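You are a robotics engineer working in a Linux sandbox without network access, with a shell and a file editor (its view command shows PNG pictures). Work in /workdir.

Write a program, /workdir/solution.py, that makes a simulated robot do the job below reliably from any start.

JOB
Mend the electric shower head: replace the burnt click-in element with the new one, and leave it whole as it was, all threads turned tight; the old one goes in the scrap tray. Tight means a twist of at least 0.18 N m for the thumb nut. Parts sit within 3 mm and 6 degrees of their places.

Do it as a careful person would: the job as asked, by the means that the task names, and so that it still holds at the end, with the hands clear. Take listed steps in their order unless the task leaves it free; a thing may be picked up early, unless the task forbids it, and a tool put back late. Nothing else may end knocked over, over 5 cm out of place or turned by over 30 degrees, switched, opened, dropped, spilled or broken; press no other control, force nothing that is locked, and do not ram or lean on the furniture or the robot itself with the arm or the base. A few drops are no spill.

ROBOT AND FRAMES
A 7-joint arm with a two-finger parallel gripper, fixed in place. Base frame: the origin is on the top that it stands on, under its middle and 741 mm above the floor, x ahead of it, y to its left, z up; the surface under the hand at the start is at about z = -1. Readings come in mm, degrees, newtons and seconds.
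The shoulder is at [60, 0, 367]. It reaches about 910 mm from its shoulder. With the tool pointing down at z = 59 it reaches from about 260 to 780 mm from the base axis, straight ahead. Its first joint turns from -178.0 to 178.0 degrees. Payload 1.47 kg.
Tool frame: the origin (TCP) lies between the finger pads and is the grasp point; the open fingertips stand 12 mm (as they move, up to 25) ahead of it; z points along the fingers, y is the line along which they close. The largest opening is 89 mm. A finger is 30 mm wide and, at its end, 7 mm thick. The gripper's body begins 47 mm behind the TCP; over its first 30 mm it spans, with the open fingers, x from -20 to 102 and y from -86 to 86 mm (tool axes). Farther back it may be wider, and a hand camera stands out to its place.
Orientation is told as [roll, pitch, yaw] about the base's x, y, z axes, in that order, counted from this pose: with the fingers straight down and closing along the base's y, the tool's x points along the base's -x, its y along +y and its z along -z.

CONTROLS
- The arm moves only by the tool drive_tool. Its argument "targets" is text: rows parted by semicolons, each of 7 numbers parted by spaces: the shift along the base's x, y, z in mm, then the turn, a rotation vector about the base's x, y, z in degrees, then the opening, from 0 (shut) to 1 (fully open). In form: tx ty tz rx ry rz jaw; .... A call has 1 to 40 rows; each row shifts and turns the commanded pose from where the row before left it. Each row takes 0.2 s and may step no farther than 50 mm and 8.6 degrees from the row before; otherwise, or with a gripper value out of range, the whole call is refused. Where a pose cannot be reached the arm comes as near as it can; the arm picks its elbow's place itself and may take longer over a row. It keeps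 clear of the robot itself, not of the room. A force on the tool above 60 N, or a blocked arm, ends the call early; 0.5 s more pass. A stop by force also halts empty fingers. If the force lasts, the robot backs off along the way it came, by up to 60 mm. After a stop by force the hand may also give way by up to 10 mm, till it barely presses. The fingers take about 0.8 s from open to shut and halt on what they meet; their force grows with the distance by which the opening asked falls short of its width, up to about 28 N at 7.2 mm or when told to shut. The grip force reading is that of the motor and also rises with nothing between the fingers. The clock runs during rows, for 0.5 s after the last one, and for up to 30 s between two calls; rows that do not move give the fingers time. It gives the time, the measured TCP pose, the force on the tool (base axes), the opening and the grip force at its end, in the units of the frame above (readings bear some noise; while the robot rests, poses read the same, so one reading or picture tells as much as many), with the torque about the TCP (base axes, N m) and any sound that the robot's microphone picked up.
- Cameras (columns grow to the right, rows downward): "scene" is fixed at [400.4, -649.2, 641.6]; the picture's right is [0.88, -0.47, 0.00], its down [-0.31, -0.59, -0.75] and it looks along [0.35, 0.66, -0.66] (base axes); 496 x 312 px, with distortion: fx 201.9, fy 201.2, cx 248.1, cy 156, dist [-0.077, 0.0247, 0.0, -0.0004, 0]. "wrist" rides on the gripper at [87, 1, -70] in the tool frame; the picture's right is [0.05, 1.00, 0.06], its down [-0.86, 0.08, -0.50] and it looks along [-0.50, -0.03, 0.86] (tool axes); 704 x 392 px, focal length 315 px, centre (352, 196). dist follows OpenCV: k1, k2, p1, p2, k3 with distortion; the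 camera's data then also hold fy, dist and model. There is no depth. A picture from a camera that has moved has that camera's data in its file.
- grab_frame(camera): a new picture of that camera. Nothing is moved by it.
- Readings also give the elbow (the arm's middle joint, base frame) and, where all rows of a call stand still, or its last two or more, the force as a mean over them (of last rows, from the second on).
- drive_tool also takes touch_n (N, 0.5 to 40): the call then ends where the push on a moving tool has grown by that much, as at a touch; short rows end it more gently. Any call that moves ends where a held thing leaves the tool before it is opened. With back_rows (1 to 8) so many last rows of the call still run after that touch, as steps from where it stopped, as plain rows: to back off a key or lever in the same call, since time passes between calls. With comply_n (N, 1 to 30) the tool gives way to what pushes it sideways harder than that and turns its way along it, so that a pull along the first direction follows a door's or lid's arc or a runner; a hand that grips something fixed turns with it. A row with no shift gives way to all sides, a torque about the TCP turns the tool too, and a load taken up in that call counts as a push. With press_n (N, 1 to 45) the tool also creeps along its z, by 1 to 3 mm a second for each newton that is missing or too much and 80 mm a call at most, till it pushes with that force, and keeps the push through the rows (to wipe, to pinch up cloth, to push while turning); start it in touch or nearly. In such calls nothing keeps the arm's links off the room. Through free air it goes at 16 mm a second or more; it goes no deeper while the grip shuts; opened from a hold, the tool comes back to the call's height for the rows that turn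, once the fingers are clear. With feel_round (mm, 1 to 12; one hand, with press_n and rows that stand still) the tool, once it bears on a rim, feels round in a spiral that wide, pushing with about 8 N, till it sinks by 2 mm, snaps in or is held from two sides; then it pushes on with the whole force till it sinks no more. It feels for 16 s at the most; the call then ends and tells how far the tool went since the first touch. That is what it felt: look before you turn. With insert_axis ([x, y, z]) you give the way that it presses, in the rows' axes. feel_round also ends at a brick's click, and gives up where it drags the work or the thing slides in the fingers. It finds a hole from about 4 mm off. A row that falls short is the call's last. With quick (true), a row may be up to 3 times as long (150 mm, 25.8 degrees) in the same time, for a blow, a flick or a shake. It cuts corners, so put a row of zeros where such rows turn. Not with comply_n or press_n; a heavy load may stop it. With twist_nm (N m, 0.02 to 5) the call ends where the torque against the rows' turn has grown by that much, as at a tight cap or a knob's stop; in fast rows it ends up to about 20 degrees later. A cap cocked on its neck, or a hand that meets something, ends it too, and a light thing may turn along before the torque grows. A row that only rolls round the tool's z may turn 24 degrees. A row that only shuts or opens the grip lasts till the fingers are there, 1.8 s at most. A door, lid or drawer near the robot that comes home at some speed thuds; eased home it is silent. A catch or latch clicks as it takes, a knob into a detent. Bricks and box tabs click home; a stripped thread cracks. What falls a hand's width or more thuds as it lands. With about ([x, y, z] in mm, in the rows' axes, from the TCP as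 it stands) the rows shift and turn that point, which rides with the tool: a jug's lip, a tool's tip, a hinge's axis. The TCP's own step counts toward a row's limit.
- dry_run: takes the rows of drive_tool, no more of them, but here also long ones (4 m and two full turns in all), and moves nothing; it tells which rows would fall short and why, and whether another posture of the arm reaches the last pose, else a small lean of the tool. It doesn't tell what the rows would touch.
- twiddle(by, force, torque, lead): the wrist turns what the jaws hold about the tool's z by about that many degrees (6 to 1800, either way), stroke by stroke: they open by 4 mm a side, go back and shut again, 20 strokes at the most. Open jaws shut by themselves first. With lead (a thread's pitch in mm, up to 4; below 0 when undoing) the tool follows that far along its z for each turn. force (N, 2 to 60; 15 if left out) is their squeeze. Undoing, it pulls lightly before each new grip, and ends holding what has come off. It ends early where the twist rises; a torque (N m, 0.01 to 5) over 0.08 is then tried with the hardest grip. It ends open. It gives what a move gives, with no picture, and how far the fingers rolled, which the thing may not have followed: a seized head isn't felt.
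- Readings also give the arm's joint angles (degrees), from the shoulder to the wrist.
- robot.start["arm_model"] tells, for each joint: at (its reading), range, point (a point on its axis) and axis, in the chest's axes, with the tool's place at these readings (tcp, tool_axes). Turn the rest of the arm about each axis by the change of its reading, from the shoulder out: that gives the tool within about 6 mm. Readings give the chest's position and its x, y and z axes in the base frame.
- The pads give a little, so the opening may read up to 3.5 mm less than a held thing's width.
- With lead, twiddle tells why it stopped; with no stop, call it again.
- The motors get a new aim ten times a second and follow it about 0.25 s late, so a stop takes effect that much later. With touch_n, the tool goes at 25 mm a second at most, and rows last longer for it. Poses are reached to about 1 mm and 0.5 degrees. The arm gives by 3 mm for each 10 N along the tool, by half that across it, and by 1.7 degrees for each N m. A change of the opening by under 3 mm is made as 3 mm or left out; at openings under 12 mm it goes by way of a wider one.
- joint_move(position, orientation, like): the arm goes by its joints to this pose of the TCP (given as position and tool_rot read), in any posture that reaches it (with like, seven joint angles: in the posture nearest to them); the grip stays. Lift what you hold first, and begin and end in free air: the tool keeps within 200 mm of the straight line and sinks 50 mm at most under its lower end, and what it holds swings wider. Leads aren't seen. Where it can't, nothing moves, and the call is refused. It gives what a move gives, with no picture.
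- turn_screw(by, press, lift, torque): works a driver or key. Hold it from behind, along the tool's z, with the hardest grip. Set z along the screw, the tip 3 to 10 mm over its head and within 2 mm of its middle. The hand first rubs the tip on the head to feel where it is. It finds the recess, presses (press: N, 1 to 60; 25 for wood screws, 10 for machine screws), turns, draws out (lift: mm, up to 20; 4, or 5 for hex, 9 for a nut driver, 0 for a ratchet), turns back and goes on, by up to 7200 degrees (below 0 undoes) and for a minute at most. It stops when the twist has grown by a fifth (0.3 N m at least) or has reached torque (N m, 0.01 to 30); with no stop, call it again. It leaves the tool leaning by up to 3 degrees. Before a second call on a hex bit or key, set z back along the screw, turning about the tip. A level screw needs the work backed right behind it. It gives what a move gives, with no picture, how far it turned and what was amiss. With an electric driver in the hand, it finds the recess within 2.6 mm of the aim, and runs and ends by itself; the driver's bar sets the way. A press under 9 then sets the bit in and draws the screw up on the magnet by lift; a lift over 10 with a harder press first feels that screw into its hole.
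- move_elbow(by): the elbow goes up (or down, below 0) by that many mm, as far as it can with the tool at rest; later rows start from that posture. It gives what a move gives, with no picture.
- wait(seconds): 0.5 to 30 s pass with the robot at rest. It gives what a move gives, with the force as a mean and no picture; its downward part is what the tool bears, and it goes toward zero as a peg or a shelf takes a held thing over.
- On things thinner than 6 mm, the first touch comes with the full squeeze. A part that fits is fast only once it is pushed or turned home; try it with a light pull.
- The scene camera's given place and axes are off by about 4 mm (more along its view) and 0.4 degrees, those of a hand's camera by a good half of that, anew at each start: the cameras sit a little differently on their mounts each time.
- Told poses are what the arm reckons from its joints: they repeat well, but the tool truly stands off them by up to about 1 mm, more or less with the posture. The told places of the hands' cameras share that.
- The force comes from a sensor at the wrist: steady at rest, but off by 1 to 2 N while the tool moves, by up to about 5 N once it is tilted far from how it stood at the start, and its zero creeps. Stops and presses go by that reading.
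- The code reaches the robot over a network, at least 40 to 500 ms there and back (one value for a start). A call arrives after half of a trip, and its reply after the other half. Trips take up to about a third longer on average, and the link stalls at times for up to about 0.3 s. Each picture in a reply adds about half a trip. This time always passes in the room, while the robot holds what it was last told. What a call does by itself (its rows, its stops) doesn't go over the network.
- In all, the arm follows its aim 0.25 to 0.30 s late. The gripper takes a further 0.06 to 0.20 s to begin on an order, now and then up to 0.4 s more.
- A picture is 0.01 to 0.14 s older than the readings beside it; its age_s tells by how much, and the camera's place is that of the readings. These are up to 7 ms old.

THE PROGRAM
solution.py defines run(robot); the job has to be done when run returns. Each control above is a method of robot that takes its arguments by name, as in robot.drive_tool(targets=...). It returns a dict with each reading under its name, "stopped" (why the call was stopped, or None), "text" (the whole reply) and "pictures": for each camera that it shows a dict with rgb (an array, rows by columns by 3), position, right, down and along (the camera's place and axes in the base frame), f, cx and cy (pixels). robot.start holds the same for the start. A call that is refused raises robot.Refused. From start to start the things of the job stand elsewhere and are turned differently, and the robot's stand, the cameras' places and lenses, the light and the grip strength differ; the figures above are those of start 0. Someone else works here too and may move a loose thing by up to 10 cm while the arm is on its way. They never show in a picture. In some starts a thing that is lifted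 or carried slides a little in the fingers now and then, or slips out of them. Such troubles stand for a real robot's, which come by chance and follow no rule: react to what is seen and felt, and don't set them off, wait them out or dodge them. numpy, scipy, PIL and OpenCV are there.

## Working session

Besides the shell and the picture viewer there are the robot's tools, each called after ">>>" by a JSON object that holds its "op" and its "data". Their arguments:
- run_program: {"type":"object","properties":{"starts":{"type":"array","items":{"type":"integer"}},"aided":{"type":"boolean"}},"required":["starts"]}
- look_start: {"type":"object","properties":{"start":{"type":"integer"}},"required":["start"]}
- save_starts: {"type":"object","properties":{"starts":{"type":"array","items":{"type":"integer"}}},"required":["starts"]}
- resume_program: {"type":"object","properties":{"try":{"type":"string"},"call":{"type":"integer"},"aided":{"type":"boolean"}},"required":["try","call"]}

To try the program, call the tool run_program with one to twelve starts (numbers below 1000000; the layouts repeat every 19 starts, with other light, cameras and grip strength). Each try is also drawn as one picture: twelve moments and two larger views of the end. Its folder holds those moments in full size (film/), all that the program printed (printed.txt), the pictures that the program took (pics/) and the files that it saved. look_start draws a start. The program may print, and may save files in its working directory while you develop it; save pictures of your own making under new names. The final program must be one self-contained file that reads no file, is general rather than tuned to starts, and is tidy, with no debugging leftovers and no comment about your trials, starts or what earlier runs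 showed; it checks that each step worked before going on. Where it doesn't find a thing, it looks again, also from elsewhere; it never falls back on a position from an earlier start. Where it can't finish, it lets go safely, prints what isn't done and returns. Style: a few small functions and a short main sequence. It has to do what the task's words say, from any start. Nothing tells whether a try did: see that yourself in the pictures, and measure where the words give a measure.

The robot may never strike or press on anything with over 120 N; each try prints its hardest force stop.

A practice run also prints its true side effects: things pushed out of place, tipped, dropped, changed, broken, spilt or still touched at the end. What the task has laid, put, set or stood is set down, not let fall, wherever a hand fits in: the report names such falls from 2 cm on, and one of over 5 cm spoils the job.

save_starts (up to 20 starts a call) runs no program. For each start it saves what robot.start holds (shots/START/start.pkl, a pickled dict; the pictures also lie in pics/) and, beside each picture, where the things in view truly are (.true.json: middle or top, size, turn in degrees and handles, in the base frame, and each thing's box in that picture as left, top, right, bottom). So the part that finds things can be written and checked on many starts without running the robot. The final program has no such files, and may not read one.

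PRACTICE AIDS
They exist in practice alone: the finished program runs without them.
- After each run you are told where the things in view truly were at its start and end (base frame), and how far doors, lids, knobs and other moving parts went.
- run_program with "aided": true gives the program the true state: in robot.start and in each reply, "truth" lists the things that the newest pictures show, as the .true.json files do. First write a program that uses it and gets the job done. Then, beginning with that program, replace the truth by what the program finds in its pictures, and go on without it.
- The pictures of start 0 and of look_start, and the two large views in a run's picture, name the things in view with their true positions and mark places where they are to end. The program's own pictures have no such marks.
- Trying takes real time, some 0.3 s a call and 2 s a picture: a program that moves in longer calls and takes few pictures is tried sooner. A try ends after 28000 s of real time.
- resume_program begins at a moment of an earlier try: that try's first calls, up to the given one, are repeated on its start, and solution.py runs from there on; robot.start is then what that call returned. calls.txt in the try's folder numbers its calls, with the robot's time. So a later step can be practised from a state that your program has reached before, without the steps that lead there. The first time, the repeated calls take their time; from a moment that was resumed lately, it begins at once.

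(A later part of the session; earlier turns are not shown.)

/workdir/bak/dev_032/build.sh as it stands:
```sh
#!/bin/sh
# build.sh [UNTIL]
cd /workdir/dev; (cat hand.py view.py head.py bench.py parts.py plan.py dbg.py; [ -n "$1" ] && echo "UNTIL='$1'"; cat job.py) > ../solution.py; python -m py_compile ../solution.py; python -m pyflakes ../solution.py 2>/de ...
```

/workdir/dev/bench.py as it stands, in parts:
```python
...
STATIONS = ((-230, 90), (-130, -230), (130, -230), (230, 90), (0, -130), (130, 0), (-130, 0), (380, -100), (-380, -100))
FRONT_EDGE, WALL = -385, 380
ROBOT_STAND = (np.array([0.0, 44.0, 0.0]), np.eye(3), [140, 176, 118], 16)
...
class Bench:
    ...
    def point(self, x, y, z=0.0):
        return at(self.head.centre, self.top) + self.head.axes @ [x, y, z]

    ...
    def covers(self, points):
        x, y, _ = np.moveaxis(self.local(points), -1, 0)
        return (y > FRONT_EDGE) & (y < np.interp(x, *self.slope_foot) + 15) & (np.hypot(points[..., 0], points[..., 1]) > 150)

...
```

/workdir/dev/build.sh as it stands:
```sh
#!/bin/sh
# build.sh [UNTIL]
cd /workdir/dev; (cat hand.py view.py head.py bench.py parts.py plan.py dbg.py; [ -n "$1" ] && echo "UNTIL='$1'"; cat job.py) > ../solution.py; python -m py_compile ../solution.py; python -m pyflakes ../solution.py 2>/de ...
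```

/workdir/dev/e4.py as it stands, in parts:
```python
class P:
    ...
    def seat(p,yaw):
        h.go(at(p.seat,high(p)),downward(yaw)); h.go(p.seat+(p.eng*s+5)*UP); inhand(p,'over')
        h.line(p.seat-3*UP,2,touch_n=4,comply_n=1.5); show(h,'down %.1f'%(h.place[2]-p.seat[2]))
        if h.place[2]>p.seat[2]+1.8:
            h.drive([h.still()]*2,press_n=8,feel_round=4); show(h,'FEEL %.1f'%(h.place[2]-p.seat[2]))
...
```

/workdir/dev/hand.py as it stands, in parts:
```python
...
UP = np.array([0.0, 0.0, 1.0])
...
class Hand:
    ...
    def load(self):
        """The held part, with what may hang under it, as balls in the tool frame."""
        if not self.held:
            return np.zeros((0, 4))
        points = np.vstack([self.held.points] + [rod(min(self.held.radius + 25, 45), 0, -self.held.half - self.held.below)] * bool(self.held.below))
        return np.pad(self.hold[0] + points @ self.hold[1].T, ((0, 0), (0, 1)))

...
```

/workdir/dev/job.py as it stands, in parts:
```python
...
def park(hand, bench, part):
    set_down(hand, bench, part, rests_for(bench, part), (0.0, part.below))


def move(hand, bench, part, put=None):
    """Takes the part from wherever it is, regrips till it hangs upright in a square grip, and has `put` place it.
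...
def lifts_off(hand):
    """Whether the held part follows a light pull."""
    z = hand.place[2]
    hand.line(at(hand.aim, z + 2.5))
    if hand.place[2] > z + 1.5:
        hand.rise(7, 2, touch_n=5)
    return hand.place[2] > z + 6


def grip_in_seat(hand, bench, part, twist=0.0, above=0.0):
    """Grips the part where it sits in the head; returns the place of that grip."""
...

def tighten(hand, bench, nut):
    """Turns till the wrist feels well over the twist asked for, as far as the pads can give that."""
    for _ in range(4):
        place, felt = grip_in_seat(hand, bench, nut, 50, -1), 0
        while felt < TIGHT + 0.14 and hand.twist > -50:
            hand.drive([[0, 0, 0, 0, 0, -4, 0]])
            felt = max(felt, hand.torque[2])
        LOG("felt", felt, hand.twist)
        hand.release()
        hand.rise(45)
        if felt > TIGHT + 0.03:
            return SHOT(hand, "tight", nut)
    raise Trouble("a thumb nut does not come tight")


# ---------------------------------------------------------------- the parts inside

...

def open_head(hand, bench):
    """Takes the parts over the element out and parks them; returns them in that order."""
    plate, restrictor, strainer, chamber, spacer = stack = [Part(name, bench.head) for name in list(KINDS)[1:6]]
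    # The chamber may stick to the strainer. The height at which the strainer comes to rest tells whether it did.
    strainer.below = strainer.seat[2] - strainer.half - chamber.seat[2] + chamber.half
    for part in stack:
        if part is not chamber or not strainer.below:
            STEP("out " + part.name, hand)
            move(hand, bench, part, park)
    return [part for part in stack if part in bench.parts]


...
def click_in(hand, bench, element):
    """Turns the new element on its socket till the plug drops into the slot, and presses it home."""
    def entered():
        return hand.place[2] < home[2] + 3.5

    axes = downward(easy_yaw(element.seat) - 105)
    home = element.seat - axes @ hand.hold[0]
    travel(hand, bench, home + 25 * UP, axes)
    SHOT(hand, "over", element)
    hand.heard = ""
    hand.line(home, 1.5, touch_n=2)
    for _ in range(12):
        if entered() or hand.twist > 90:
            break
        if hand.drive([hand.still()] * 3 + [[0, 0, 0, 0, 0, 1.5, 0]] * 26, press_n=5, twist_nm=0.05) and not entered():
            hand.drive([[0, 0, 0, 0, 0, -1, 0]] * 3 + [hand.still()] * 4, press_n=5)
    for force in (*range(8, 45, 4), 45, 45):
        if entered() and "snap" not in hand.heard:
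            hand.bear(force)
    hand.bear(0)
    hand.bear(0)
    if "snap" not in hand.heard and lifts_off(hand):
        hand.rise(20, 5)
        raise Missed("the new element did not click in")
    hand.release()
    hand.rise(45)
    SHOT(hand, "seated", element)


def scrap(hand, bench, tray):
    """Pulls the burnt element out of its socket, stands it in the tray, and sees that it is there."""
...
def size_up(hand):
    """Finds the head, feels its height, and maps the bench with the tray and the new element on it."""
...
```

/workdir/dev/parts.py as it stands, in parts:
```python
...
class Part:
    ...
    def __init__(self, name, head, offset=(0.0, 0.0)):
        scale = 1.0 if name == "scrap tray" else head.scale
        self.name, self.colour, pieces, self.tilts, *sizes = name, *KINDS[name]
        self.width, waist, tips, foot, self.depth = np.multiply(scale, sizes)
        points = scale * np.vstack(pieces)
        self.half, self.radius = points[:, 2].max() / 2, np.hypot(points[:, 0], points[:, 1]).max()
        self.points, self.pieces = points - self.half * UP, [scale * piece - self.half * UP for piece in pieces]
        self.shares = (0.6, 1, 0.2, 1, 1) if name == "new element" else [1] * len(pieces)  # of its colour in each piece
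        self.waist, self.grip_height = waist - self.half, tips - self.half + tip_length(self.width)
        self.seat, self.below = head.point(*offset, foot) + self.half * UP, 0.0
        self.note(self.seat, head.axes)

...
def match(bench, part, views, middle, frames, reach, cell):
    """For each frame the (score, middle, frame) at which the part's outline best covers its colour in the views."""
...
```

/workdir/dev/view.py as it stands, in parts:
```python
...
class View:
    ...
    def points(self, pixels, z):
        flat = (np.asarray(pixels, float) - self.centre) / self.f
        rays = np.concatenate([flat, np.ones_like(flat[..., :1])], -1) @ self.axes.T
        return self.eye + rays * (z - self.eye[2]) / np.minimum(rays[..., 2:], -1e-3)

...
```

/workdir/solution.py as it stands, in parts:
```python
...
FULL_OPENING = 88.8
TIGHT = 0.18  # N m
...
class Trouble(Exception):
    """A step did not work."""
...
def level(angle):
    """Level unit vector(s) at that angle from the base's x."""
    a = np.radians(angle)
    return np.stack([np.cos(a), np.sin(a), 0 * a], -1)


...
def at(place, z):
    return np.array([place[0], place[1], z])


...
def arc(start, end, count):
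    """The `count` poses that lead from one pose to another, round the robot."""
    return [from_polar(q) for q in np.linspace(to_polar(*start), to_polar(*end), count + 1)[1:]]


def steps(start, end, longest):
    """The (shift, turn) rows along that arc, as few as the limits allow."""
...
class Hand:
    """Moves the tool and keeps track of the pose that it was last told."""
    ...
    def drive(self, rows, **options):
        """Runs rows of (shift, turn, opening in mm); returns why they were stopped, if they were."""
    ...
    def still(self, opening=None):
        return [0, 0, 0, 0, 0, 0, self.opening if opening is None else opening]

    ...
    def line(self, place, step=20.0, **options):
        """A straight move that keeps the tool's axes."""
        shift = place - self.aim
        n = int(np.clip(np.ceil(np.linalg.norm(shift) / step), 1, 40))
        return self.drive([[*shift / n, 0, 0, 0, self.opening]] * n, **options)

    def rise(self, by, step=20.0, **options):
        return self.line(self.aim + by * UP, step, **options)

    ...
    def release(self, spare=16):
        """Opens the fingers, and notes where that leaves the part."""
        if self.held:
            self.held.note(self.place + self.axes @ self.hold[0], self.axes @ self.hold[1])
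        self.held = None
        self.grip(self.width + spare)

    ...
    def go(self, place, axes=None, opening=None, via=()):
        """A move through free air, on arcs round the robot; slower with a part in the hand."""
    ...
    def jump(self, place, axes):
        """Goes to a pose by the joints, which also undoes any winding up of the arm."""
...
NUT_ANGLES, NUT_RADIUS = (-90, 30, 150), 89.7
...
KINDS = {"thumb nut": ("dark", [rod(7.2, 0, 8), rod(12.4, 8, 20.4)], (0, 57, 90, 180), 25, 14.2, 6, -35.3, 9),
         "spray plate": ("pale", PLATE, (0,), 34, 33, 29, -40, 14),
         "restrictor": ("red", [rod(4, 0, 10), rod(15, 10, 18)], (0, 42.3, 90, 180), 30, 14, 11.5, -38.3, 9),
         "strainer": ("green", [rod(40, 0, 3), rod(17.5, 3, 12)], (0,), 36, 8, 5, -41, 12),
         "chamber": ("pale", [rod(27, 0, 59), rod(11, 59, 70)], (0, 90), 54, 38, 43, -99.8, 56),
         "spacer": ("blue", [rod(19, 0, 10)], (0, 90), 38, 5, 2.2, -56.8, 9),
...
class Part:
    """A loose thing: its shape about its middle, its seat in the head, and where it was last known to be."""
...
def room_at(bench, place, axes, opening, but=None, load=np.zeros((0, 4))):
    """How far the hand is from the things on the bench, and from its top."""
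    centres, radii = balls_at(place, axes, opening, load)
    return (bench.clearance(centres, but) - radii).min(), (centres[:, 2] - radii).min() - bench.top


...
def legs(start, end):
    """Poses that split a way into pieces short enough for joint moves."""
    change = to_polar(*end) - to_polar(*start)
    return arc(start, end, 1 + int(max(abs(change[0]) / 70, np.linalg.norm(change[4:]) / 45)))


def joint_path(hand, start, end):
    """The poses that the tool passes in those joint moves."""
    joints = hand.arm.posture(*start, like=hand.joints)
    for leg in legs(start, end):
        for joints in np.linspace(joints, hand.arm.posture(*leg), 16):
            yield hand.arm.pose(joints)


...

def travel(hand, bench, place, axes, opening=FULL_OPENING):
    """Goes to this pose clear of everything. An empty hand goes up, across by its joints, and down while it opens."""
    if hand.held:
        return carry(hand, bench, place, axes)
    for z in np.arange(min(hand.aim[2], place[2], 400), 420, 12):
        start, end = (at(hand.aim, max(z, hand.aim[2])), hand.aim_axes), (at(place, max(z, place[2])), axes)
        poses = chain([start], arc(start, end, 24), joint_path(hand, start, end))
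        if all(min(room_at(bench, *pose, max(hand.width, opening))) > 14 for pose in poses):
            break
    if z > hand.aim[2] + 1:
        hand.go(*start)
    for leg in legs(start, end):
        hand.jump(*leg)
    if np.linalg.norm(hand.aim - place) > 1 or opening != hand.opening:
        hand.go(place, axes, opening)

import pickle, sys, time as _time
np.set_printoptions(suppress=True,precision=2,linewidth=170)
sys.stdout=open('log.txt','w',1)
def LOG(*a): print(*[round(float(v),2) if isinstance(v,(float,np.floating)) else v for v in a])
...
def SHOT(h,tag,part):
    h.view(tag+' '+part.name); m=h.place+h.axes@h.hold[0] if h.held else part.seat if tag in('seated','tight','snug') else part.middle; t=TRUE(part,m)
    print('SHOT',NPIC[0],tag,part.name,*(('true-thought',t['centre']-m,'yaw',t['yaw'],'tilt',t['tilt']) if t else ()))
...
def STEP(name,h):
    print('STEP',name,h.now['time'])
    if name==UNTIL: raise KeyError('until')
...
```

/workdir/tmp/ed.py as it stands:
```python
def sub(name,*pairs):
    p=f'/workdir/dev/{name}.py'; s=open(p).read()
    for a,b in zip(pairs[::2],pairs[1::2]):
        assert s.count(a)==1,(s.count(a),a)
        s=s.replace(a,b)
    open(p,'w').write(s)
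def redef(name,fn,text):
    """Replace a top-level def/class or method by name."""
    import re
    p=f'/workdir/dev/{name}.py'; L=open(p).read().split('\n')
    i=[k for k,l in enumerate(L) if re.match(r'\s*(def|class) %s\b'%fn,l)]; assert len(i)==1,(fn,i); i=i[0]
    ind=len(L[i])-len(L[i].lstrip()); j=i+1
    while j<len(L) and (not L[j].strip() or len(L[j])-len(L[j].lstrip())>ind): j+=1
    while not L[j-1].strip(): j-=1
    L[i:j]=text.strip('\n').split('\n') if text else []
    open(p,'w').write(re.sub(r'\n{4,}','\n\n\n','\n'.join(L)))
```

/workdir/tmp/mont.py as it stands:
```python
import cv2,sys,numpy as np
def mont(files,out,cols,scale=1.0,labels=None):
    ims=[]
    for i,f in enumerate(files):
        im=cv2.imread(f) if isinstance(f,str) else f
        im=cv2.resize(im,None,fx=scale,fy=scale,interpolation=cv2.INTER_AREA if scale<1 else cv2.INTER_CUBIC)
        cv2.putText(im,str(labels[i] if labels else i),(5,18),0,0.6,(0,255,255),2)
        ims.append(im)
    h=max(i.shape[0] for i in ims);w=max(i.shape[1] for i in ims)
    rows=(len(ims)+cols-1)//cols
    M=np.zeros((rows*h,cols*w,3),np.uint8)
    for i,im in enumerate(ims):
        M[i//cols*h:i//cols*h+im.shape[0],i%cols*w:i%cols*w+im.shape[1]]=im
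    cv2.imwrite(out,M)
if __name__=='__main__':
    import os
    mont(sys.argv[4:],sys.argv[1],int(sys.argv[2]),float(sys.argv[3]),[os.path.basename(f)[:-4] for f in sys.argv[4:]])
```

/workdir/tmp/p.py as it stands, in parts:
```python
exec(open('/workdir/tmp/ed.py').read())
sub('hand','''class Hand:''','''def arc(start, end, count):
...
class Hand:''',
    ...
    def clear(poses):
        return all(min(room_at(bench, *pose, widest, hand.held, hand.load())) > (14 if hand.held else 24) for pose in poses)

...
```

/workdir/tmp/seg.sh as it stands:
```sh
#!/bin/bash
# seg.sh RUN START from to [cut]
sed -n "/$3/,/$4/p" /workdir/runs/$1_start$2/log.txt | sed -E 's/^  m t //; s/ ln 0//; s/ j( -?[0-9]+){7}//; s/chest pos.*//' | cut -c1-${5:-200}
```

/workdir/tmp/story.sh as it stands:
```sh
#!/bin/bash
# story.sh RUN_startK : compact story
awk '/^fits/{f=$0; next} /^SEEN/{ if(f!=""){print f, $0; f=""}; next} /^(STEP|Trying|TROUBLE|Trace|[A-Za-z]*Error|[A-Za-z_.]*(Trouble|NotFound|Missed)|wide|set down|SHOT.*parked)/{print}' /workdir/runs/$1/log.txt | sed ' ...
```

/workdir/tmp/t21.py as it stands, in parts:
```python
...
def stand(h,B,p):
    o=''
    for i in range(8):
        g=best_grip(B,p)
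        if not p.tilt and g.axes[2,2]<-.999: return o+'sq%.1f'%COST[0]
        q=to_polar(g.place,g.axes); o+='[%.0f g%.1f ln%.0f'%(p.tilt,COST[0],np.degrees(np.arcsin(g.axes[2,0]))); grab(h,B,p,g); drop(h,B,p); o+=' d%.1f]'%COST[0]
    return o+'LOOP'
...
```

```bash
cd /workdir && cat tmp/track.py; for k in 1 5 6 12 15; do echo == $k; grep -E "HEAD|seated new|over new" runs/037_start$k/log.txt | cut -c1-120 | head -5; python - <<E
import pickle,glob
fs=sorted(glob.glob('runs/037_start$k/v*.pkl'))
seen=set()
for f in fs:
    p=pickle.load(open(f,'rb'))
    for t in p['truth'] or []:
        if 'element' in t['name'] and 'centre' in t:
            key=(t['name'],tuple(round(c/3) for c in t['centre']))
            if key not in seen and t['centre'][2]>40:
                seen.add(key); print(f[-30:],t['name'],t['centre'],t.get('size'),t['yaw'],t['tilt'])
E
done 2>&1 | cut -c1-150 | head -70
```

```text
import sys,glob,pickle,os
last=None
for f in sorted(glob.glob(f'/workdir/runs/{sys.argv[1]}/v*.pkl')):
    ts=[(t['centre'],t['yaw'],t['tilt']) for t in pickle.load(open(f,'rb'))['truth'] or [] if sys.argv[2] in t['name'] and 'centre' in t]
    if ts and ts!=last: print(os.path.basename(f),ts); last=ts
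== 1
HEAD [452.33 292.79 129.9 ] 14.2590819387014 1.0560855215891116
SHOT 39 over new element true-thought [ 0.12 -0.95  0.88] yaw -156.0 tilt 0
SHOT 40 seated new element true-thought [-0.33  0.21  6.89] yaw 14.0 tilt 0
tart1/v034_look_scrap_tray.pkl burnt click-in element [301.0, 212.0, 155.0] [30.0, 30.0, 53.0] 22.0 10
art1/v039_over_new_element.pkl new element [452.0, 292.0, 72.0] [30.0, 30.0, 53.0] -156.0 0
t1/v040_seated_new_element.pkl new element [452.0, 293.0, 53.0] [30.0, 30.0, 53.0] 14.0 0
== 5
HEAD [520.83 -20.75 123.8 ] -10.851807270625159 1.0040961983394892
SHOT 38 over new element true-thought [ 0.3  -1.11  0.94] yaw 117.0 tilt 0
SHOT 42 over new element true-thought [ 0.52 -0.93  0.34] yaw 117.0 tilt 0
SHOT 43 seated new element true-thought [ 0.17 -0.25  1.71] yaw 171.0 tilt 0
tart5/v032_look_scrap_tray.pkl burnt click-in element [348.0, 48.0, 147.0] [28.0, 28.0, 50.0] -1.0 9
tart5/v033_look_scrap_tray.pkl burnt click-in element [277.0, 108.0, 128.0] [28.0, 28.0, 50.0] 98.0 26
art5/v038_over_new_element.pkl new element [522.0, -22.0, 75.0] [28.0, 28.0, 50.0] 117.0 0
t5/v043_seated_new_element.pkl new element [521.0, -21.0, 51.0] [28.0, 28.0, 50.0] 171.0 0
== 6
HEAD [479.31 -88.66 135.  ] -30.0739337861296 1.0557291522672023
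SHOT 35 over new element true-thought [-1.21  0.25  0.25] yaw 82.0 tilt 0
SHOT 39 over new element true-thought [-0.34 -0.4  -0.05] yaw 101.0 tilt 0
SHOT 43 over new element true-thought [-0.3  -1.18  0.15] yaw 96.0 tilt 0
SHOT 47 over new element true-thought [-0.18 -0.69  0.55] yaw 90.0 tilt 0
tart6/v030_look_scrap_tray.pkl burnt click-in element [344.0, 52.0, 168.0] [30.0, 30.0, 53.0] -4.0 9
art6/v035_over_new_element.pkl new element [479.0, -89.0, 77.0] [30.0, 30.0, 53.0] 82.0 0
art6/v039_over_new_element.pkl new element [479.0, -89.0, 76.0] [30.0, 30.0, 53.0] 101.0 0
== 12
HEAD [400.13 243.12 123.6 ] 5.344149878170185 1.0060677095383472
SHOT 34 over new element true-thought [-0.23  0.54  0.01] yaw -55.0 tilt 0
SHOT 35 seated new element true-thought [-0.13 -0.12  1.25] yaw 7.0 tilt 0
art12/v029_look_scrap_tray.pkl burnt click-in element [219.0, 244.0, 151.0] [28.0, 28.0, 50.0] 26.0 9
rt12/v034_over_new_element.pkl new element [400.0, 243.0, 74.0] [28.0, 28.0, 50.0] -55.0 0
12/v035_seated_new_element.pkl new element [400.0, 243.0, 50.0] [28.0, 28.0, 50.0] 7.0 0
== 15
HEAD [505.26 113.07 134.  ] 4.24984960186714 1.0868185918051159
SHOT 44 over new element true-thought [-0.8  -0.04 -0.65] yaw 23.0 tilt 0
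SHOT 48 over new element true-thought [-0.01  0.15 -0.05] yaw 21.0 tilt 0
SHOT 52 over new element true-thought [-0.77  0.04 -0.45] yaw 19.0 tilt 0
SHOT 57 over new element true-thought [-0.1  -0.22 -0.85] yaw 15.0 tilt 0
art15/v038_look_scrap_tray.pkl burnt click-in element [364.0, 63.0, 154.0] [31.0, 31.0, 54.0] 1.0 9
art15/v039_look_scrap_tray.pkl burnt click-in element [346.0, -50.0, 114.0] [31.0, 31.0, 54.0] -100.0 26
rt15/v044_over_new_element.pkl new element [505.0, 113.0, 69.0] [31.0, 31.0, 54.0] 23.0 0
rt15/v057_over_new_element.pkl new element [506.0, 113.0, 68.0] [31.0, 31.0, 54.0] 15.0 0
15/v062_seated_new_element.pkl new element [505.0, 113.0, 55.0] [31.0, 31.0, 54.0] 5.0 0
```

```bash
cd /workdir && python - <<'E'
import glob,re
rows=[]
for f in sorted(glob.glob('runs/037_start*/log.txt')):
    L=[l for l in open(f)]
    step=''
    for i,l in enumerate(L):
        if l.startswith('STEP'): step=l.split()[1]
        m=re.match(r'  m t \S+ n (\d+) (\S*) p (\S+) (\S+) (\S+) d (\S+) (\S+) (\S+) tw \S+ ln \S+ F (\S+) (\S+) (\S+)',l)
        if m and m[1]=='11' and step in('unscrew','screw'):
            m2=re.match(r'  m t \S+ n (\d+) (\S*) p (\S+) (\S+) (\S+) d (\S+) (\S+) (\S+) tw \S+ ln \S+ F (\S+) (\S+) (\S+)',L[i+1])
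            if m2 and m2[1]=='1' and abs(float(L[i+1].split(' w ')[1].split()[0])-float(l.split(' w ')[1].split()[0]))<2:
                rows.append((step,round(float(m2[5])-float(m[5]),1),float(m2[11]),float(m[11]),float(m[8])))
import collections
for step in('unscrew','screw'):
    r=sorted(x[1:] for x in rows if x[0]==step)
    print(step,len(r)); 
    d=collections.defaultdict(list)
    for x in r: d[x[0]].append(x[1])
    for k,v in d.items(): print('  dz',k,'n',len(v),'F',min(v),max(v))
E
tmp/seg.sh 037 5 "STEP click" "STEP back" 150 | sed -n '13,45p'
```

```text
unscrew 99
  dz 0.0 n 68 F -9.3 -2.9
  dz 0.1 n 13 F -8.7 -4.3
  dz 1.8 n 1 F -0.6 -0.6
  dz 2.6 n 1 F -0.6 -0.6
  dz 2.8 n 1 F -0.1 -0.1
  dz 2.9 n 3 F -0.7 -0.2
  dz 3.0 n 2 F -0.3 -0.1
  dz 3.1 n 1 F -0.2 -0.2
  dz 3.2 n 1 F 0.3 0.3
  dz 3.3 n 1 F 0.6 0.6
  dz 3.4 n 3 F -0.6 -0.1
  dz 3.5 n 1 F 0.2 0.2
  dz 3.6 n 1 F -0.3 -0.3
  dz 3.7 n 2 F -0.2 0.0
screw 6
  dz 0.0 n 4 F -4.2 0.0
  dz 0.1 n 2 F -5.1 -3.9
SHOT 38 over new element true-thought [ 0.3  -1.11  0.94] yaw 117.0 tilt 0
674.2 n 17 touch=2 p 520.8 -21.1 74.5 d -0.0 -0.2 0.0 tw -105 F 0.0 0.1 0.5 Tz 0.0 w 22.4 TOUCH 14 
682.0 n 29 press=5,twist=0.05 p 522.1 -20.6 74.4 d 0.0 0.0 1.4 tw -66 F 0.3 0.8 4.6 Tz 0.0 w 22.4  
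692.3 n 29 press=5,twist=0.05 p 521.7 -19.6 74.4 d 0.0 0.0 0.0 tw -28 F 0.6 -0.1 0.9 Tz 0.0 w 22.4 TWIST 29 
694.7 n 7 press=5 p 521.9 -19.3 74.4 d 0.0 0.0 1.3 tw -32 F -1.1 0.2 3.0 Tz 0.0 w 22.4  
703.9 n 29 press=5,twist=0.05 p 521.9 -20.4 74.6 d 0.0 0.0 1.7 tw 8 F -1.4 -0.5 5.8 Tz -0.01 w 22.4  
711.5 n 29 press=5,twist=0.05 p 522.1 -20.2 74.6 d 0.0 0.0 1.9 tw 47 F -0.6 -0.8 6.4 Tz -0.01 w 22.4  
719.4 n 29 press=5,twist=0.05 p 522.0 -19.6 74.6 d 0.0 0.0 2.1 tw 86 F -0.8 -0.3 7.0 Tz -0.01 w 22.4  
726.2 n 29 press=5,twist=0.05 p 521.0 -20.2 72.8 d 0.0 0.0 0.5 tw 125 F -0.1 -1.6 1.5 Tz 0.02 w 22.4  
727.4 n 1  p 521.3 -20.0 73.1 d 0.3 0.4 0.3 tw 125 ln 1 F 0.3 -0.8 0.6 Tz 0.01 w 22.4  
728.5 n 1  p 522.2 -20.2 73.9 d 1.2 0.2 0.9 tw 125 F 0.6 0.1 0.6 Tz 0.0 w 22.4  
729.7 n 1  p 521.9 -19.7 77.4 d 0.9 0.7 1.0 tw 125 F 0.5 -0.5 0.2 Tz -0.01 w 22.4  
731.4 n 4 touch=5 p 521.7 -19.9 84.0 d 0.7 0.5 0.6 tw 125 ln 1 F 0.5 0.1 0.0 Tz 0.0 w 22.4  
733.1 n 4  p 521.8 -19.6 104.4 d 0.8 0.8 1.0 tw 125 ln 1 F 0.4 -0.2 -0.1 Tz 0.0 w 22.4  
Trying again: the new element did not click in
drop cost new element 2.19
739.2 n 23  p 641.4 -144.6 49.7 d 1.8 0.7 0.6 tw 0 F 0.2 0.0 0.3 Tz -0.01 w 22.4  
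743.0 n 17 touch=1.5 p 641.0 -144.6 33.1 d -0.4 0.0 0.0 tw 0 F 0.8 -0.6 1.1 Tz 0.01 w 22.4 TOUCH 15 
set down new element 0.0
744.6 n 1  p 640.1 -144.2 33.1 d -1.3 0.4 0.0 tw 0 F 0.7 -0.1 0.9 Tz 0.0 w 38.4  
746.2 n 3  p 639.9 -144.7 77.6 d -1.5 -0.1 -0.5 tw 0 F 0.2 -0.1 0.4 Tz 0.0 w 38.4  
SHOT 39 parked new element true-thought [ 0.07 -1.32  0.04] yaw -150.0 tilt 0
748.5 n 0 JUMP=0.6/0 p 605.2 -129.4 81.7 d -0.0 -0.5 -0.0 tw -1 ln 10 F 0.5 0.2 0.5 Tz -0.02 w 38.4  
750.3 n 1  p 605.6 -128.8 81.8 d 0.3 0.0 0.1 tw -1 ln 10 F 0.7 0.4 0.9 Tz -0.02 w 88.7  
SEEN 40 new element 0.97 [ 640.18 -145.18   15.96] tilt 0 way 0 from last 0.9 err [-0.82  0.82 -0.04] yaw -150.0 tilt 0
grip cost new element 0.58
752.7 n 0 JUMP=0.9/0 p 639.6 -145.8 78.1 d -0.5 -0.5 -0.2 tw 0 F 0.5 -0.1 0.8 Tz 0.0 w 88.7  
754.4 n 1  p 639.8 -145.5 78.6 d -0.4 -0.3 0.2 tw 0 F 0.5 -0.2 0.8 Tz 0.0 w 40.8  
SEEN 41 new element 0.95 [ 641.18 -145.18   15.96] tilt 0 way 0 from last 1.0 err [ 0.18  0.82 -0.04] yaw -150.0 tilt 0
758.0 n 10 touch=4 p 640.4 -145.3 33.2 d 0.2 -0.1 -0.2 tw 0 F 0.5 0.1 0.4 Tz 0.0 w 40.8  
759.8 n 1  p 640.3 -145.3 33.3 d 0.1 -0.1 -0.1 tw 0 F 0.4 -0.1 0.5 Tz 0.01 w 22.4  
761.7 n 5  p 640.4 -145.3 78.8 d 0.2 -0.1 0.4 tw 0 F 0.5 -0.1 0.4 Tz 0.0 w 22.4  
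766.6 n 19  p 520.5 -21.2 91.0 d -0.3 -0.3 -0.6 tw -105 F 0.3 -0.1 0.3 Tz 0.0 w 22.4  
```

```bash
cd /workdir && grep HEAD runs/037_start8/log.txt; tmp/seg.sh 037 8 "STEP out restr" "xxxx" 190 | grep -v "^  File\|^    " | sed -E 's/ d [-0-9. ]+ tw/ tw/; s/ F [-0-9. ]+ Tz [-0-9.]+//' | tail -62
```

```text
HEAD [444.87 -61.78 138.5 ] -34.709728524688956 1.1179228263163572
739.1 n 0 JUMP=0.6/2 p 658.9 -417.4 75.2 tw 0 ln 26 w 88.3  
741.1 n 0 JUMP=0.7/2 p 675.0 -428.3 86.6 tw 0 ln 10 w 88.3  
fits {0: 0.622, 42: 0.645, 90: 0.707, 180: 0.642}
SEEN 79 restrictor 0.71 [ 702.27 -441.95    9.97] tilt 90 way -39 from last 13.7
745.2 n 0 JUMP=0.4/1 p 645.8 -336.3 326.2 tw 0 ln 26 w 88.3  
wide restrictor 0.79 [ 679.05 -423.86    9.97]
750.3 n 0 JUMP=0.7/1 p 650.8 -410.9 86.1 tw 1 ln 10 w 88.3  
rough 0.73 [ 704.05 -441.86    9.97]
753.3 n 0 JUMP=1.1/1 p 659.1 -416.8 75.6 tw 1 ln 26 w 88.3  
755.5 n 0 JUMP=0.6/1 p 675.9 -427.7 86.2 tw 0 ln 10 w 88.3  
fits {0: 0.621, 42: 0.641, 90: 0.703, 180: 0.638}
SEEN 83 restrictor 0.70 [ 703.05 -441.11    9.97] tilt 90 way -43 from last 13.1
759.9 n 0 JUMP=0.3/1 p 372.8 -289.2 325.7 tw 1 ln 26 w 88.3  
wide restrictor 0.0 [ 716.77 -217.87    3.66]
764.1 n 0 JUMP=1.7/6 p 626.5 -111.8 325.6 tw 0 ln 26 w 88.3  
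765.0 n 1  p 625.5 -114.6 326.8 tw 1 ln 26 w 88.3  
wide restrictor 0.81 [ 681.68 -422.26    9.97]
769.8 n 0 JUMP=0.2/0 p 653.1 -408.8 86.0 tw 0 ln 10 w 88.3  
rough 0.72 [ 703.93 -442.01    9.97]
773.5 n 0 JUMP=0.7/1 p 658.7 -417.4 74.5 tw 0 ln 26 w 88.3  
775.6 n 0 JUMP=0.6/1 p 675.9 -427.9 85.9 tw 0 ln 10 w 88.3  
fits {0: 0.619, 42: 0.642, 90: 0.7, 180: 0.636}
SEEN 88 restrictor 0.70 [ 703.43 -441.76    9.97] tilt 90 way -41 from last 12.6
779.9 n 0 JUMP=0.5/0 p 492.7 -125.5 326.2 tw 1 ln 26 w 88.3  
wide restrictor 0.31 [383.23 -19.8    3.66]
REFUSED
784.9 n 4  p 348.5 -163.1 333.4 tw 1 ln 20 w 88.3  
wide restrictor 0.0 [227.34 -20.14   3.27]
789.0 n 0 JUMP=0.7/1 p 252.8 -241.2 354.9 tw 1 ln 5 w 88.3  
wide restrictor 0.04 [387.03  -5.57   3.66]
793.5 n 0 JUMP=0.9/0 p 376.3 7.8 346.5 tw 1 ln 10 w 88.3  
wide restrictor 0.3 [  70.   -151.      9.97]
797.5 n 0 JUMP=1.0/1 p 338.0 154.2 345.2 tw 1 ln 11 w 88.3  
wide restrictor 0.8 [ 473.04 -152.83    9.97]
802.8 n 0 JUMP=1.0/5 p 465.7 -154.6 183.2 tw 1 ln 10 w 88.3  
rough 0.5 [378.29 -18.83   9.97]
807.9 n 0 JUMP=0.7/0 p 406.5 -22.8 181.9 tw -33 ln 30 w 88.3  
810.1 n 0 JUMP=0.5/1 p 313.9 59.2 181.1 tw -66 ln 55 w 88.3  
811.7 n 3  p 314.1 59.8 84.8 tw -67 ln 55 w 88.3  
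813.5 n 3  p 313.3 59.2 168.7 tw -67 ln 55 w 88.3  
815.6 n 0 JUMP=0.7/0 p 364.2 8.3 173.1 tw -55 ln 24 w 88.3  
817.8 n 0 JUMP=0.7/6 p 402.7 -60.4 176.7 tw -44 ln 8 w 88.3  
fits {0: 0.217, 42: 0.328, 90: 0.3, 180: 0.258}
SEEN 96 restrictor 0.33 [396.04  -1.08   3.66] tilt 42 way -18 from last 546.4 err [ -48.96   60.92 -103.34] yaw -35.0 tilt 0
821.0 n 0 JUMP=0.9/2 p 326.8 176.5 279.9 tw -21 ln 9 w 88.3  
822.9 n 0 JUMP=0.1/2 p 127.2 283.3 383.4 tw 1 ln 11 w 88.3  
wide restrictor 0.82 [-141.7   338.65    3.66]
REFUSED
828.9 n 11  p -121.5 315.2 80.0 tw 1 ln 10 w 88.3  
rough 0.83 [-246.45  225.15    3.66]
REFUSED
832.8 n 4  p -238.8 224.4 85.6 tw 1 ln 8 w 88.3  
REFUSED
836.6 n 13  p -258.9 210.3 84.5 tw 97 ln 25 w 88.3  
fits {0: 0.523, 42: 0.621, 90: 0.561, 180: 0.661}
SEEN 100 restrictor 0.66 [-264.2   207.4     3.27] tilt 180 way -36 from last 1176.8
grip cost restrictor 5.19
841.7 n 9  p -259.0 210.2 420.5 tw 97 ln 25 w 88.3  
845.1 n 0 JUMP=0.9/13 p 95.1 514.3 418.9 tw 64 ln 23 w 88.3  
846.6 n 0 JUMP=266.4/16 p 443.2 458.0 420.5 tw 44 ln 24 w 88.3 the force on the tool passed its limit at 202 N (the readings are from after the stop); 
Traceback (most recent call last):
<run_path>.Trouble: the force on the tool passed its limit at 202 N (the readings are from after the stop); the commanded pose is now the measured one
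```

```bash
cd /workdir && cat tmp/vm.py; ls runs/037_start8 | sed -n '74,104p' | tr '\n' ' '; ls shots/8/pics
```

```text
import sys,pickle,glob,os,cv2
sys.path.insert(0,'/workdir/tmp')
from mont import mont
# vm.py run cols scale crop patterns...
run,cols,sc,crop=sys.argv[1:5]
d=glob.glob(f'/workdir/runs/{run}*')[0]
fs=[f for p in sys.argv[5:] for f in sorted(glob.glob(f'{d}/**/v*{p}*.pkl',recursive=True))]
ims=[pickle.load(open(f,'rb'))['rgb'][:,:,::-1].copy() for f in fs]
if crop!='-':
    x0,y0,x1,y1=map(int,crop.split(',')); ims=[i[y0:y1,x0:x1].copy() for i in ims]
mont(ims,'/workdir/tmp/m1.png',int(cols),float(sc),[os.path.basename(f)[:-4] for f in fs])
v066_parked_restrictor.pkl v067_look_restrictor.pkl v068_look_restrictor.pkl v069_wide_restrictor.pkl v070_look_restrictor.pkl v071_look_restrictor.pkl v072_hover_restrictor.pkl v073_parked_restrictor.pkl v074_look_restrictor.pkl v075_look_restrictor.pkl v076_wide_restrictor.pkl v077_look_restrictor.pkl v078_look_restrictor.pkl v079_look_restrictor.pkl v080_wide_restrictor.pkl v081_look_restrictor.pkl v082_look_restrictor.pkl v083_look_restrictor.pkl v084_wide_restrictor.pkl v085_wide_restrictor.pkl v086_look_restrictor.pkl v087_look_restrictor.pkl v088_look_restrictor.pkl v089_wide_restrictor.pkl v090_wide_restrictor.pkl v091_wide_restrictor.pkl v092_wide_restrictor.pkl v093_wide_restrictor.pkl v094_look_restrictor.pkl v095_look_restrictor.pkl v096_look_restrictor.pkl 000_scene.json
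000_scene.png
000_scene.true.json
000_wrist.json
000_wrist.png
000_wrist.true.json
```

```bash
cd /workdir && python tmp/vm.py 037_start8 2 0.8 - 080 081 097 098; tmp/story.sh 037_start8 140 | sed -n '/restr/,$p' | head -30
```

```text
STEP out restrictor 461.0
Trying again: the restrictor was not gripped
fits {0: 0.013, 42: 0.016, 90: 0.02, 180: 0.009} SEEN 32 restrictor 0.02 [381.12 -19.28 9.97] tilt 90 way 51 fl 76.6 err [-63.88 42.72 -97.0
w0.75 fits {0: 0.683, 42: 0.699, 90: 0.675, 180: 0.673} SEEN 35 restrictor 0.70 [ 554.62 -210.03 3.66] tilt 42 way 4 fl 184.5
w0.76 fits {0: 0.618, 42: 0.63, 90: 0.585, 180: 0.645} SEEN 38 restrictor 0.64 [ 556.09 -209.89 3.27] tilt 180 way 157 fl 185.2
w0.72 fits {0: 0.551, 42: 0.615, 90: 0.593, 180: 0.574} SEEN 41 restrictor 0.62 [ 560.73 -206.3 3.66] tilt 42 way -131 fl 185.2
w0.26 w0.8 fits {0: 0.624, 42: 0.636, 90: 0.585, 180: 0.637} SEEN 46 restrictor 0.64 [ 556.54 -210.33 3.27] tilt 180 way 157 fl 185.8
w0.77 fits {0: 0.634, 42: 0.643, 90: 0.598, 180: 0.649} SEEN 49 restrictor 0.65 [ 555.93 -210.01 3.27] tilt 180 way 157 fl 185.2
w0.03 w0.86 fits {0: 0.557, 42: 0.619, 90: 0.602, 180: 0.575} SEEN 53 restrictor 0.62 [ 560.77 -206.37 3.66] tilt 42 way -132 fl 185.3
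w0.82 fits {0: 0.522, 42: 0.621, 90: 0.559, 180: 0.669} SEEN 57 restrictor 0.67 [-262.95 209.4 3.27] tilt 180 way -37 fl 758.0
w0.7 fits {0: 0.639, 42: 0.651, 90: 0.602, 180: 0.648} SEEN 60 restrictor 0.65 [ 554.3 -209.36 3.66] tilt 42 way 15 fl 183.7
set down restrictor -1.97 62 restrictor
fits {0: 0.74, 42: 0.77, 90: 0.789, 180: 0.759} SEEN 64 restrictor 0.79 [ 510.24 -229.5 9.97] tilt 90 way 45 fl 28.3
set down restrictor 21.31 66 restrictor
fits {0: 0.644, 42: 0.679, 90: 0.733, 180: 0.661} SEEN 68 restrictor 0.73 [ 721.15 -443.27 9.97] tilt 90 way -2 fl 5.8
w0.77 fits {0: 0.682, 42: 0.7, 90: 0.752, 180: 0.663} SEEN 71 restrictor 0.75 [ 732.65 -443.27 9.97] tilt 90 way -180 fl 17.3
set down restrictor 0.4 73 restrictor
fits {0: 0.642, 42: 0.689, 90: 0.718, 180: 0.664} SEEN 75 restrictor 0.72 [ 702.77 -442.45 9.97] tilt 90 way -39 fl 13.1
w0.79 fits {0: 0.622, 42: 0.645, 90: 0.707, 180: 0.642} SEEN 79 restrictor 0.71 [ 702.27 -441.95 9.97] tilt 90 way -39 fl 13.7
w0.79 fits {0: 0.621, 42: 0.641, 90: 0.703, 180: 0.638} SEEN 83 restrictor 0.70 [ 703.05 -441.11 9.97] tilt 90 way -43 fl 13.1
w0.0 w0.81 fits {0: 0.619, 42: 0.642, 90: 0.7, 180: 0.636} SEEN 88 restrictor 0.70 [ 703.43 -441.76 9.97] tilt 90 way -41 fl 12.6
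w0.31 w0.0 w0.04 w0.3 w0.8 fits {0: 0.217, 42: 0.328, 90: 0.3, 180: 0.258} SEEN 96 restrictor 0.33 [396.04 -1.08 3.66] tilt 42 way -18 fl 54
w0.82 fits {0: 0.523, 42: 0.621, 90: 0.561, 180: 0.661} SEEN 100 restrictor 0.66 [-264.2 207.4 3.27] tilt 180 way -36 fl 1176.8
Traceback (most recent call last):
```

View /workdir/tmp/m1.png

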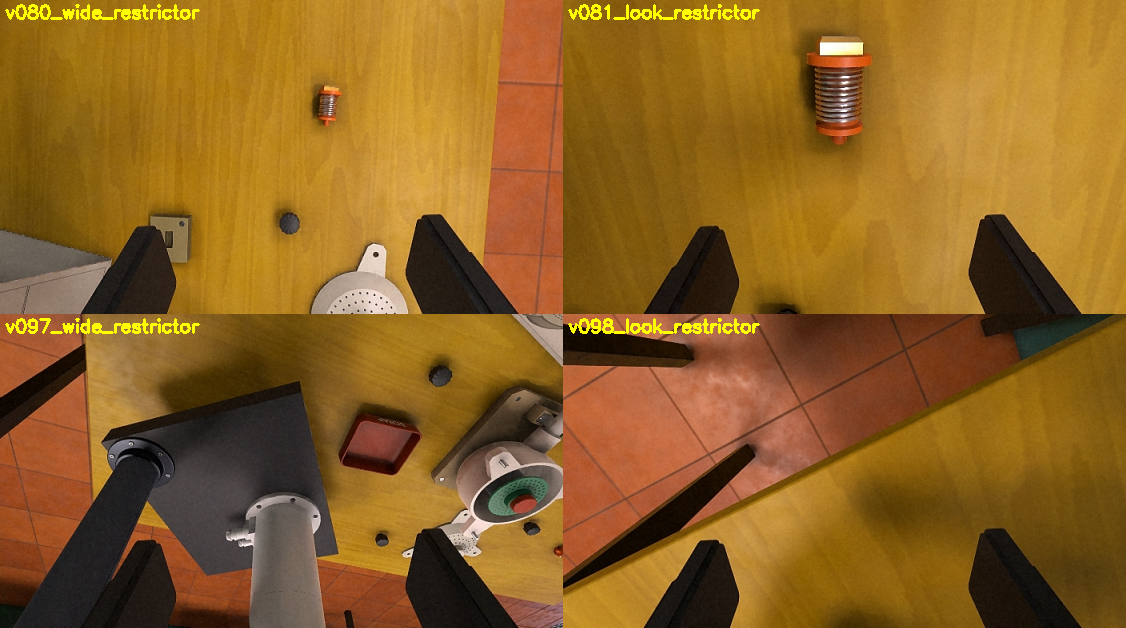

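```bash
cd /workdir
python - <<'E'
exec(open('/workdir/tmp/ed.py').read())
sub('parts','head.point(*offset, foot) + self.half * UP, 0.0','head.point(*offset) + (foot + self.half) * UP, 0.0')
sub('bench','''        return (y > FRONT_EDGE) & (y < np.interp(x, *self.slope_foot) + 15) & (np.hypot(points[..., 0], points[..., 1]) > 150)''',
'''        before_robot = (points[..., 0] > 40) & (np.hypot(points[..., 0], points[..., 1]) > 150)
        return before_robot & (abs(x) < SIDE_EDGE) & (y > FRONT_EDGE) & (y < np.interp(x, *self.slope_foot) + 15)''',
'FRONT_EDGE, WALL = -385, 380','FRONT_EDGE, SIDE_EDGE, WALL = -385, 600, 380')
sub('job','if hand.place[2] > z + 1.5:','if hand.place[2] > z + 0.8:')
E
grep -l "left the tool\|slipped" runs/*/log.txt | while read f; do echo "== $f"; grep -n -B3 "slipped out" $f | grep "  m t\|STEP" | sed -E 's/ d [-0-9. ]+ tw/ tw/; s/ F [-0-9. ]+ Tz [-0-9.]+//; s/ j( -?[0-9]+){7}//' | cut -c1-150 | tail -9; done 2>/dev/null | tail -70; ls runs | sed 's/_.*//' | uniq -c | tail -12
```

```text
== runs/025_start11/log.txt
== runs/025_start12/log.txt
== runs/031_start12/log.txt
== runs/031_start3/log.txt
37-  m t 74.3 n 5  p 178.7 -524.2 67.6 tw 44 ln 23 w 24.8  
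39-  m t 75.9 n 8  p 90.0 -527.3 54.7 tw 24 ln 21 w 0.0 stopped in row 4: the held thing left the tool; the commanded pose is now the measured one 
== runs/032_start0/log.txt
632-  m t 950.6 n 5  p 78.8 350.5 76.1 tw -30 ln 0 w 25.2  
633-  m t 952.6 n 3  p 78.2 351.5 171.9 tw -30 ln 0 w 25.2  
634-  m t 954.8 n 12  p 277.1 305.7 172.1 tw 69 ln 0 w 0.0 stopped in row 8: the held thing left the tool; the commanded pose is now the measured one 
== runs/032_start1/log.txt
72-  m t 114.8 n 10 touch=4 p 560.9 76.7 19.4 tw -1 ln 60 w 42.9  
73-  m t 116.6 n 1  p 560.8 76.6 19.4 tw -1 ln 60 w 24.4  
74-  m t 118.4 n 5  p 560.6 76.7 64.8 tw -1 ln 60 w 0.0 stopped in row 5: the held thing left the tool; the commanded pose is now the measured one 
== runs/032_start11/log.txt
36-  m t 73.2 n 5  p 464.9 -38.6 74.5 tw -26 ln 23 w 23.1  
38-  m t 74.9 n 5  p 542.5 -185.3 45.2 tw 0 ln 23 w 0.0 stopped in row 5: the held thing left the tool; the commanded pose is now the measured one 
== runs/034_start0/log.txt
124-  m t 203.2 n 1  p 533.7 91.2 82.4 tw 88 ln 45 w 28.0  
125-  m t 204.5 n 5  p 537.2 -49.1 83.2 tw 82 ln 45 w 0.0 stopped in row 4: the held thing left the tool; the commanded pose is now the measured one 
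290-  m t 380.3 n 1  p 536.9 -100.1 45.6 tw 0 ln 8 w 24.8  
291-  m t 380.9 n 17 touch=1.5 p 536.7 -99.8 44.6 tw 0 ln 8 w 14.4 stopped in row 2: the held thing left the tool; the commanded pose is now the measu
570-  m t 714.8 n 9 touch=4 p 537.0 -100.2 29.1 tw -0 ln 8 w 42.8  
571-  m t 716.1 n 1  p 536.2 -100.1 28.7 tw -0 ln 8 w 24.4  
572-  m t 717.7 n 5  p 535.9 -100.0 73.9 tw -0 ln 8 w 0.0 stopped in row 5: the held thing left the tool; the commanded pose is now the measured one 
== runs/037_start1/log.txt
37-  m t 71.3 n 22  p 598.0 166.9 44.8 tw -37 ln 5 w 0.0 stopped in row 7: the held thing left the tool; the commanded pose is now the measured one 
38-  m t 72.5 n 1  p 597.9 166.8 44.5 tw -37 ln 5 w 15.8  
== runs/037_start15/log.txt
37-  m t 79.3 n 40  p 706.9 229.6 63.2 tw 11 ln 12 w 0.0 stopped in row 6: the held thing left the tool; the commanded pose is now the measured one 
38-  m t 80.7 n 1  p 706.9 229.3 62.9 tw 11 ln 12 w 15.9  
56-  m t 111.1 n 40  p 668.0 -4.4 54.7 tw -52 ln 3 w 0.0 stopped in row 24: the held thing left the tool; the commanded pose is now the measured one 
57-  m t 112.5 n 1  p 668.0 -4.4 54.7 tw -52 ln 3 w 15.9  
      1 026
      1 027
      1 028
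      1 029
     10 030
     12 031
      8 032
      2 033
      2 034
      2 035
      2 036
      6 037
```

```bash
cd /workdir && cat tmp/ed.py && python - <<'E'
exec(open('/workdir/tmp/ed.py').read())
sub('job','''        return hand.place[2] < home[2] + 3.5
''','''        return hand.place[2] < home[2] + 3.5 or "snap" in hand.heard
''','''    for _ in range(12):
        if entered() or hand.twist > 90:
            break
        if hand.drive([hand.still()] * 3 + [[0, 0, 0, 0, 0, 1.5, 0]] * 26, press_n=5, twist_nm=0.05) and not entered():
''','''    for _ in range(18):
        if entered() or hand.twist > 110:
            break
        centring = [[*at(home - hand.place, 0), 0, 0, 0, 0], hand.still(), hand.still()]
        if hand.drive(centring + [[0, 0, 0, 0, 0, 1.5, 0]] * 14, press_n=5, twist_nm=0.05) and not entered():
''')
redef('job','tighten','''def tighten(hand, bench, nut):
    """Turns till the wrist feels well over the twist asked for, as far as the pads can give that."""
    for _ in range(4):
        with suppress(Missed):
            grip_in_seat(hand, bench, nut, 50, -1)
            felt = 0
            while felt < TIGHT + 0.14 and hand.twist > -50:
                hand.drive([[0, 0, 0, 0, 0, -4, 0]])
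                felt = max(felt, hand.torque[2])
            LOG("felt", felt, hand.twist)
            hand.release()
            hand.rise(45)
            if felt > TIGHT + 0.03:
                return SHOT(hand, "tight", nut)
    raise Trouble("a thumb nut does not come tight")
''')
redef('plan','carry','''def lowest_clear(floor, is_clear):
    """The lowest height from `floor` up that passes the test."""
    for z in np.arange(min(floor, 400), 420, 10):
        if is_clear(z):
            return z
    raise Trouble("there is no clear way for the hand")


def carry(hand, bench, place, axes):
    """Takes the held part to this pose, as low over the bench as the things on it allow."""
    def clear_height(spot, turned):
        return lowest_clear(floor, lambda z: min(room_at(bench, at(spot, z), turned, hand.width, load=hand.load())) > 22)

    start, floor = (hand.aim, hand.aim_axes), min(hand.aim[2], place[2])
    poses = [start] + arc(start, (place, axes), len(steps(start, (at(place, hand.aim[2]), axes), 14)))
    needed = ndimage.maximum_filter([hand.aim[2], *(clear_height(*pose) for pose in poses), place[2]], 3)[1:-1]
    heights = [max(needed - 14 * abs(np.arange(len(poses)) - index)) for index in range(len(poses))]
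    hand.go(place, axes, via=[(at(spot, z), turned) for (spot, turned), z in zip(poses, heights)])
''')
redef('plan','travel','''def travel(hand, bench, place, axes, opening=FULL_OPENING):
    """Goes to this pose clear of everything. An empty hand goes up, across by its joints, and down while it opens."""
    def ends(z):
        return (at(hand.aim, max(z, hand.aim[2])), hand.aim_axes), (at(place, max(z, place[2])), axes)

    def is_clear(z):
        poses = chain(ends(z), arc(*ends(z), 24), joint_path(hand, *ends(z)))
        return all(min(room_at(bench, *pose, max(hand.width, opening))) > 14 for pose in poses)

    if hand.held:
        return carry(hand, bench, place, axes)
    start, end = ends(lowest_clear(min(hand.aim[2], place[2]), is_clear))
    if start[0][2] > hand.aim[2] + 1:
        hand.go(*start)
    for leg in legs(start, end):
        hand.jump(*leg)
    if np.linalg.norm(hand.aim - place) > 1 or opening != hand.opening:
        hand.go(place, axes, opening)
''')
s=open('dev/job.py').read()
s=s[:s.index('@safely')]+'''def withdraw(hand, bench):
    """Puts down what is still held, and takes the hand clear."""
    with suppress(Trouble, hand.robot.Refused):
        if hand.held and lifts_off(hand):
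            hand.rise(hand.held.depth + hand.held.below, 4, touch_n=20)
            park(hand, bench, hand.held)
    with suppress(Trouble, hand.robot.Refused):
        if hand.held:
            hand.line(at(hand.aim, bench.top), 3, touch_n=2)
            hand.release()
        hand.line(at(hand.aim, max(hand.aim[2], 300)), 40)


@safely
def run(robot):
    hand, bench = Hand(robot), None
    todo = ["open the head", "scrap the burnt element", "fit the new element", "close the head", "tighten the thumb nuts"]
    try:
        bench, tray, new = size_up(hand)
        nuts = [Part("thumb nut", bench.head, NUT_RADIUS * level(angle)[:2]) for angle in NUT_ANGLES]
        STEP("stand", hand)
        move(hand, bench, new)
        parked = open_head(hand, bench, nuts)
        todo.pop(0)
        STEP("scrap", hand)
        scrap(hand, bench, tray)
        todo.pop(0)
        STEP("click", hand)
        move(hand, bench, new, click_in)
        todo.pop(0)
        for part in reversed(parked):
            STEP("back " + part.name, hand)
            move(hand, bench, part, screw_on if part in nuts else put_back)
        todo.pop(0)
        for nut in nuts:
            STEP("tighten", hand)
            tighten(hand, bench, nut)
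        STEP("DONE", hand)
        print("The shower head is mended.")
    except (Trouble, robot.Refused) as trouble:
        print(f"Stopped: {trouble}. Not done: {', '.join(todo)}.")
    withdraw(hand, bench)
'''
open('dev/job.py','w').write(s)
redef('job','open_head','''def open_head(hand, bench, nuts):
    """Takes the nuts and the parts over the element off and parks them; returns them in that order."""
    plate, restrictor, strainer, chamber, spacer = stack = [Part(name, bench.head) for name in list(KINDS)[1:6]]
    # The chamber may stick to the strainer. The height at which the strainer comes to rest tells whether it did.
    strainer.below = strainer.seat[2] - strainer.half - chamber.seat[2] + chamber.half
    for part in nuts + stack:
        if part is not chamber or not strainer.below:
            STEP("out " + part.name, hand)
            move(hand, bench, part, park)
    return [part for part in nuts + stack if part in bench.parts]
''')
E
dev/build.sh; grep -c "" solution.py; for f in runs/037_start*/log.txt; do grep -E "  m t" $f | awk '{for(i=1;i<=NF;i++) if($i=="p"){ if($(i+3)>385 && $3>60) print $3,$(i+1),$(i+2),$(i+3)}}' | head -3; done; cat tmp/t25.py | head -50
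```

```text
def sub(name,*pairs):
    p=f'/workdir/dev/{name}.py'; s=open(p).read()
    for a,b in zip(pairs[::2],pairs[1::2]):
        assert s.count(a)==1,(s.count(a),a)
        s=s.replace(a,b)
    open(p,'w').write(s)
def redef(name,fn,text):
    """Replace a top-level def/class or method by name."""
    import re
    p=f'/workdir/dev/{name}.py'; L=open(p).read().split('\n')
    i=[k for k,l in enumerate(L) if re.match(r'\s*(def|class) %s\b'%fn,l)]; assert len(i)==1,(fn,i); i=i[0]
    ind=len(L[i])-len(L[i].lstrip()); j=i+1
    while j<len(L) and (not L[j].strip() or len(L[j])-len(L[j].lstrip())>ind): j+=1
    while not L[j-1].strip(): j-=1
    L[i:j]=text.strip('\n').split('\n') if text else []
    open(p,'w').write(re.sub(r'\n{4,}','\n\n\n','\n'.join(L)))
1375 ../solution.py
1375
607.2 -256.9 213.2 419.9
610.9 81.3 480.1 419.6
613.6 565.4 279.8 419.9
import sys; sys.argv=sys.argv; __name__='x'
exec(open('/workdir/tmp/t21.py').read())
for k in (0,2):
    B,H,E,T=setup(k); h=FH()
    for n in ('thumb nut','restrictor','chamber','spacer','burnt element'):
        p=Part(n,H)
        for t in p.tilts[1:]:
            pl=B.point(-30,-200); p.note(*p.at_rest(pl,t,easy_yaw(pl)+(0 if t==180 else 70))); B.parts={T,p}
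            try: print(k,n,stand(h,B,p))
            except Trouble as e: print(k,n,t,e)
```

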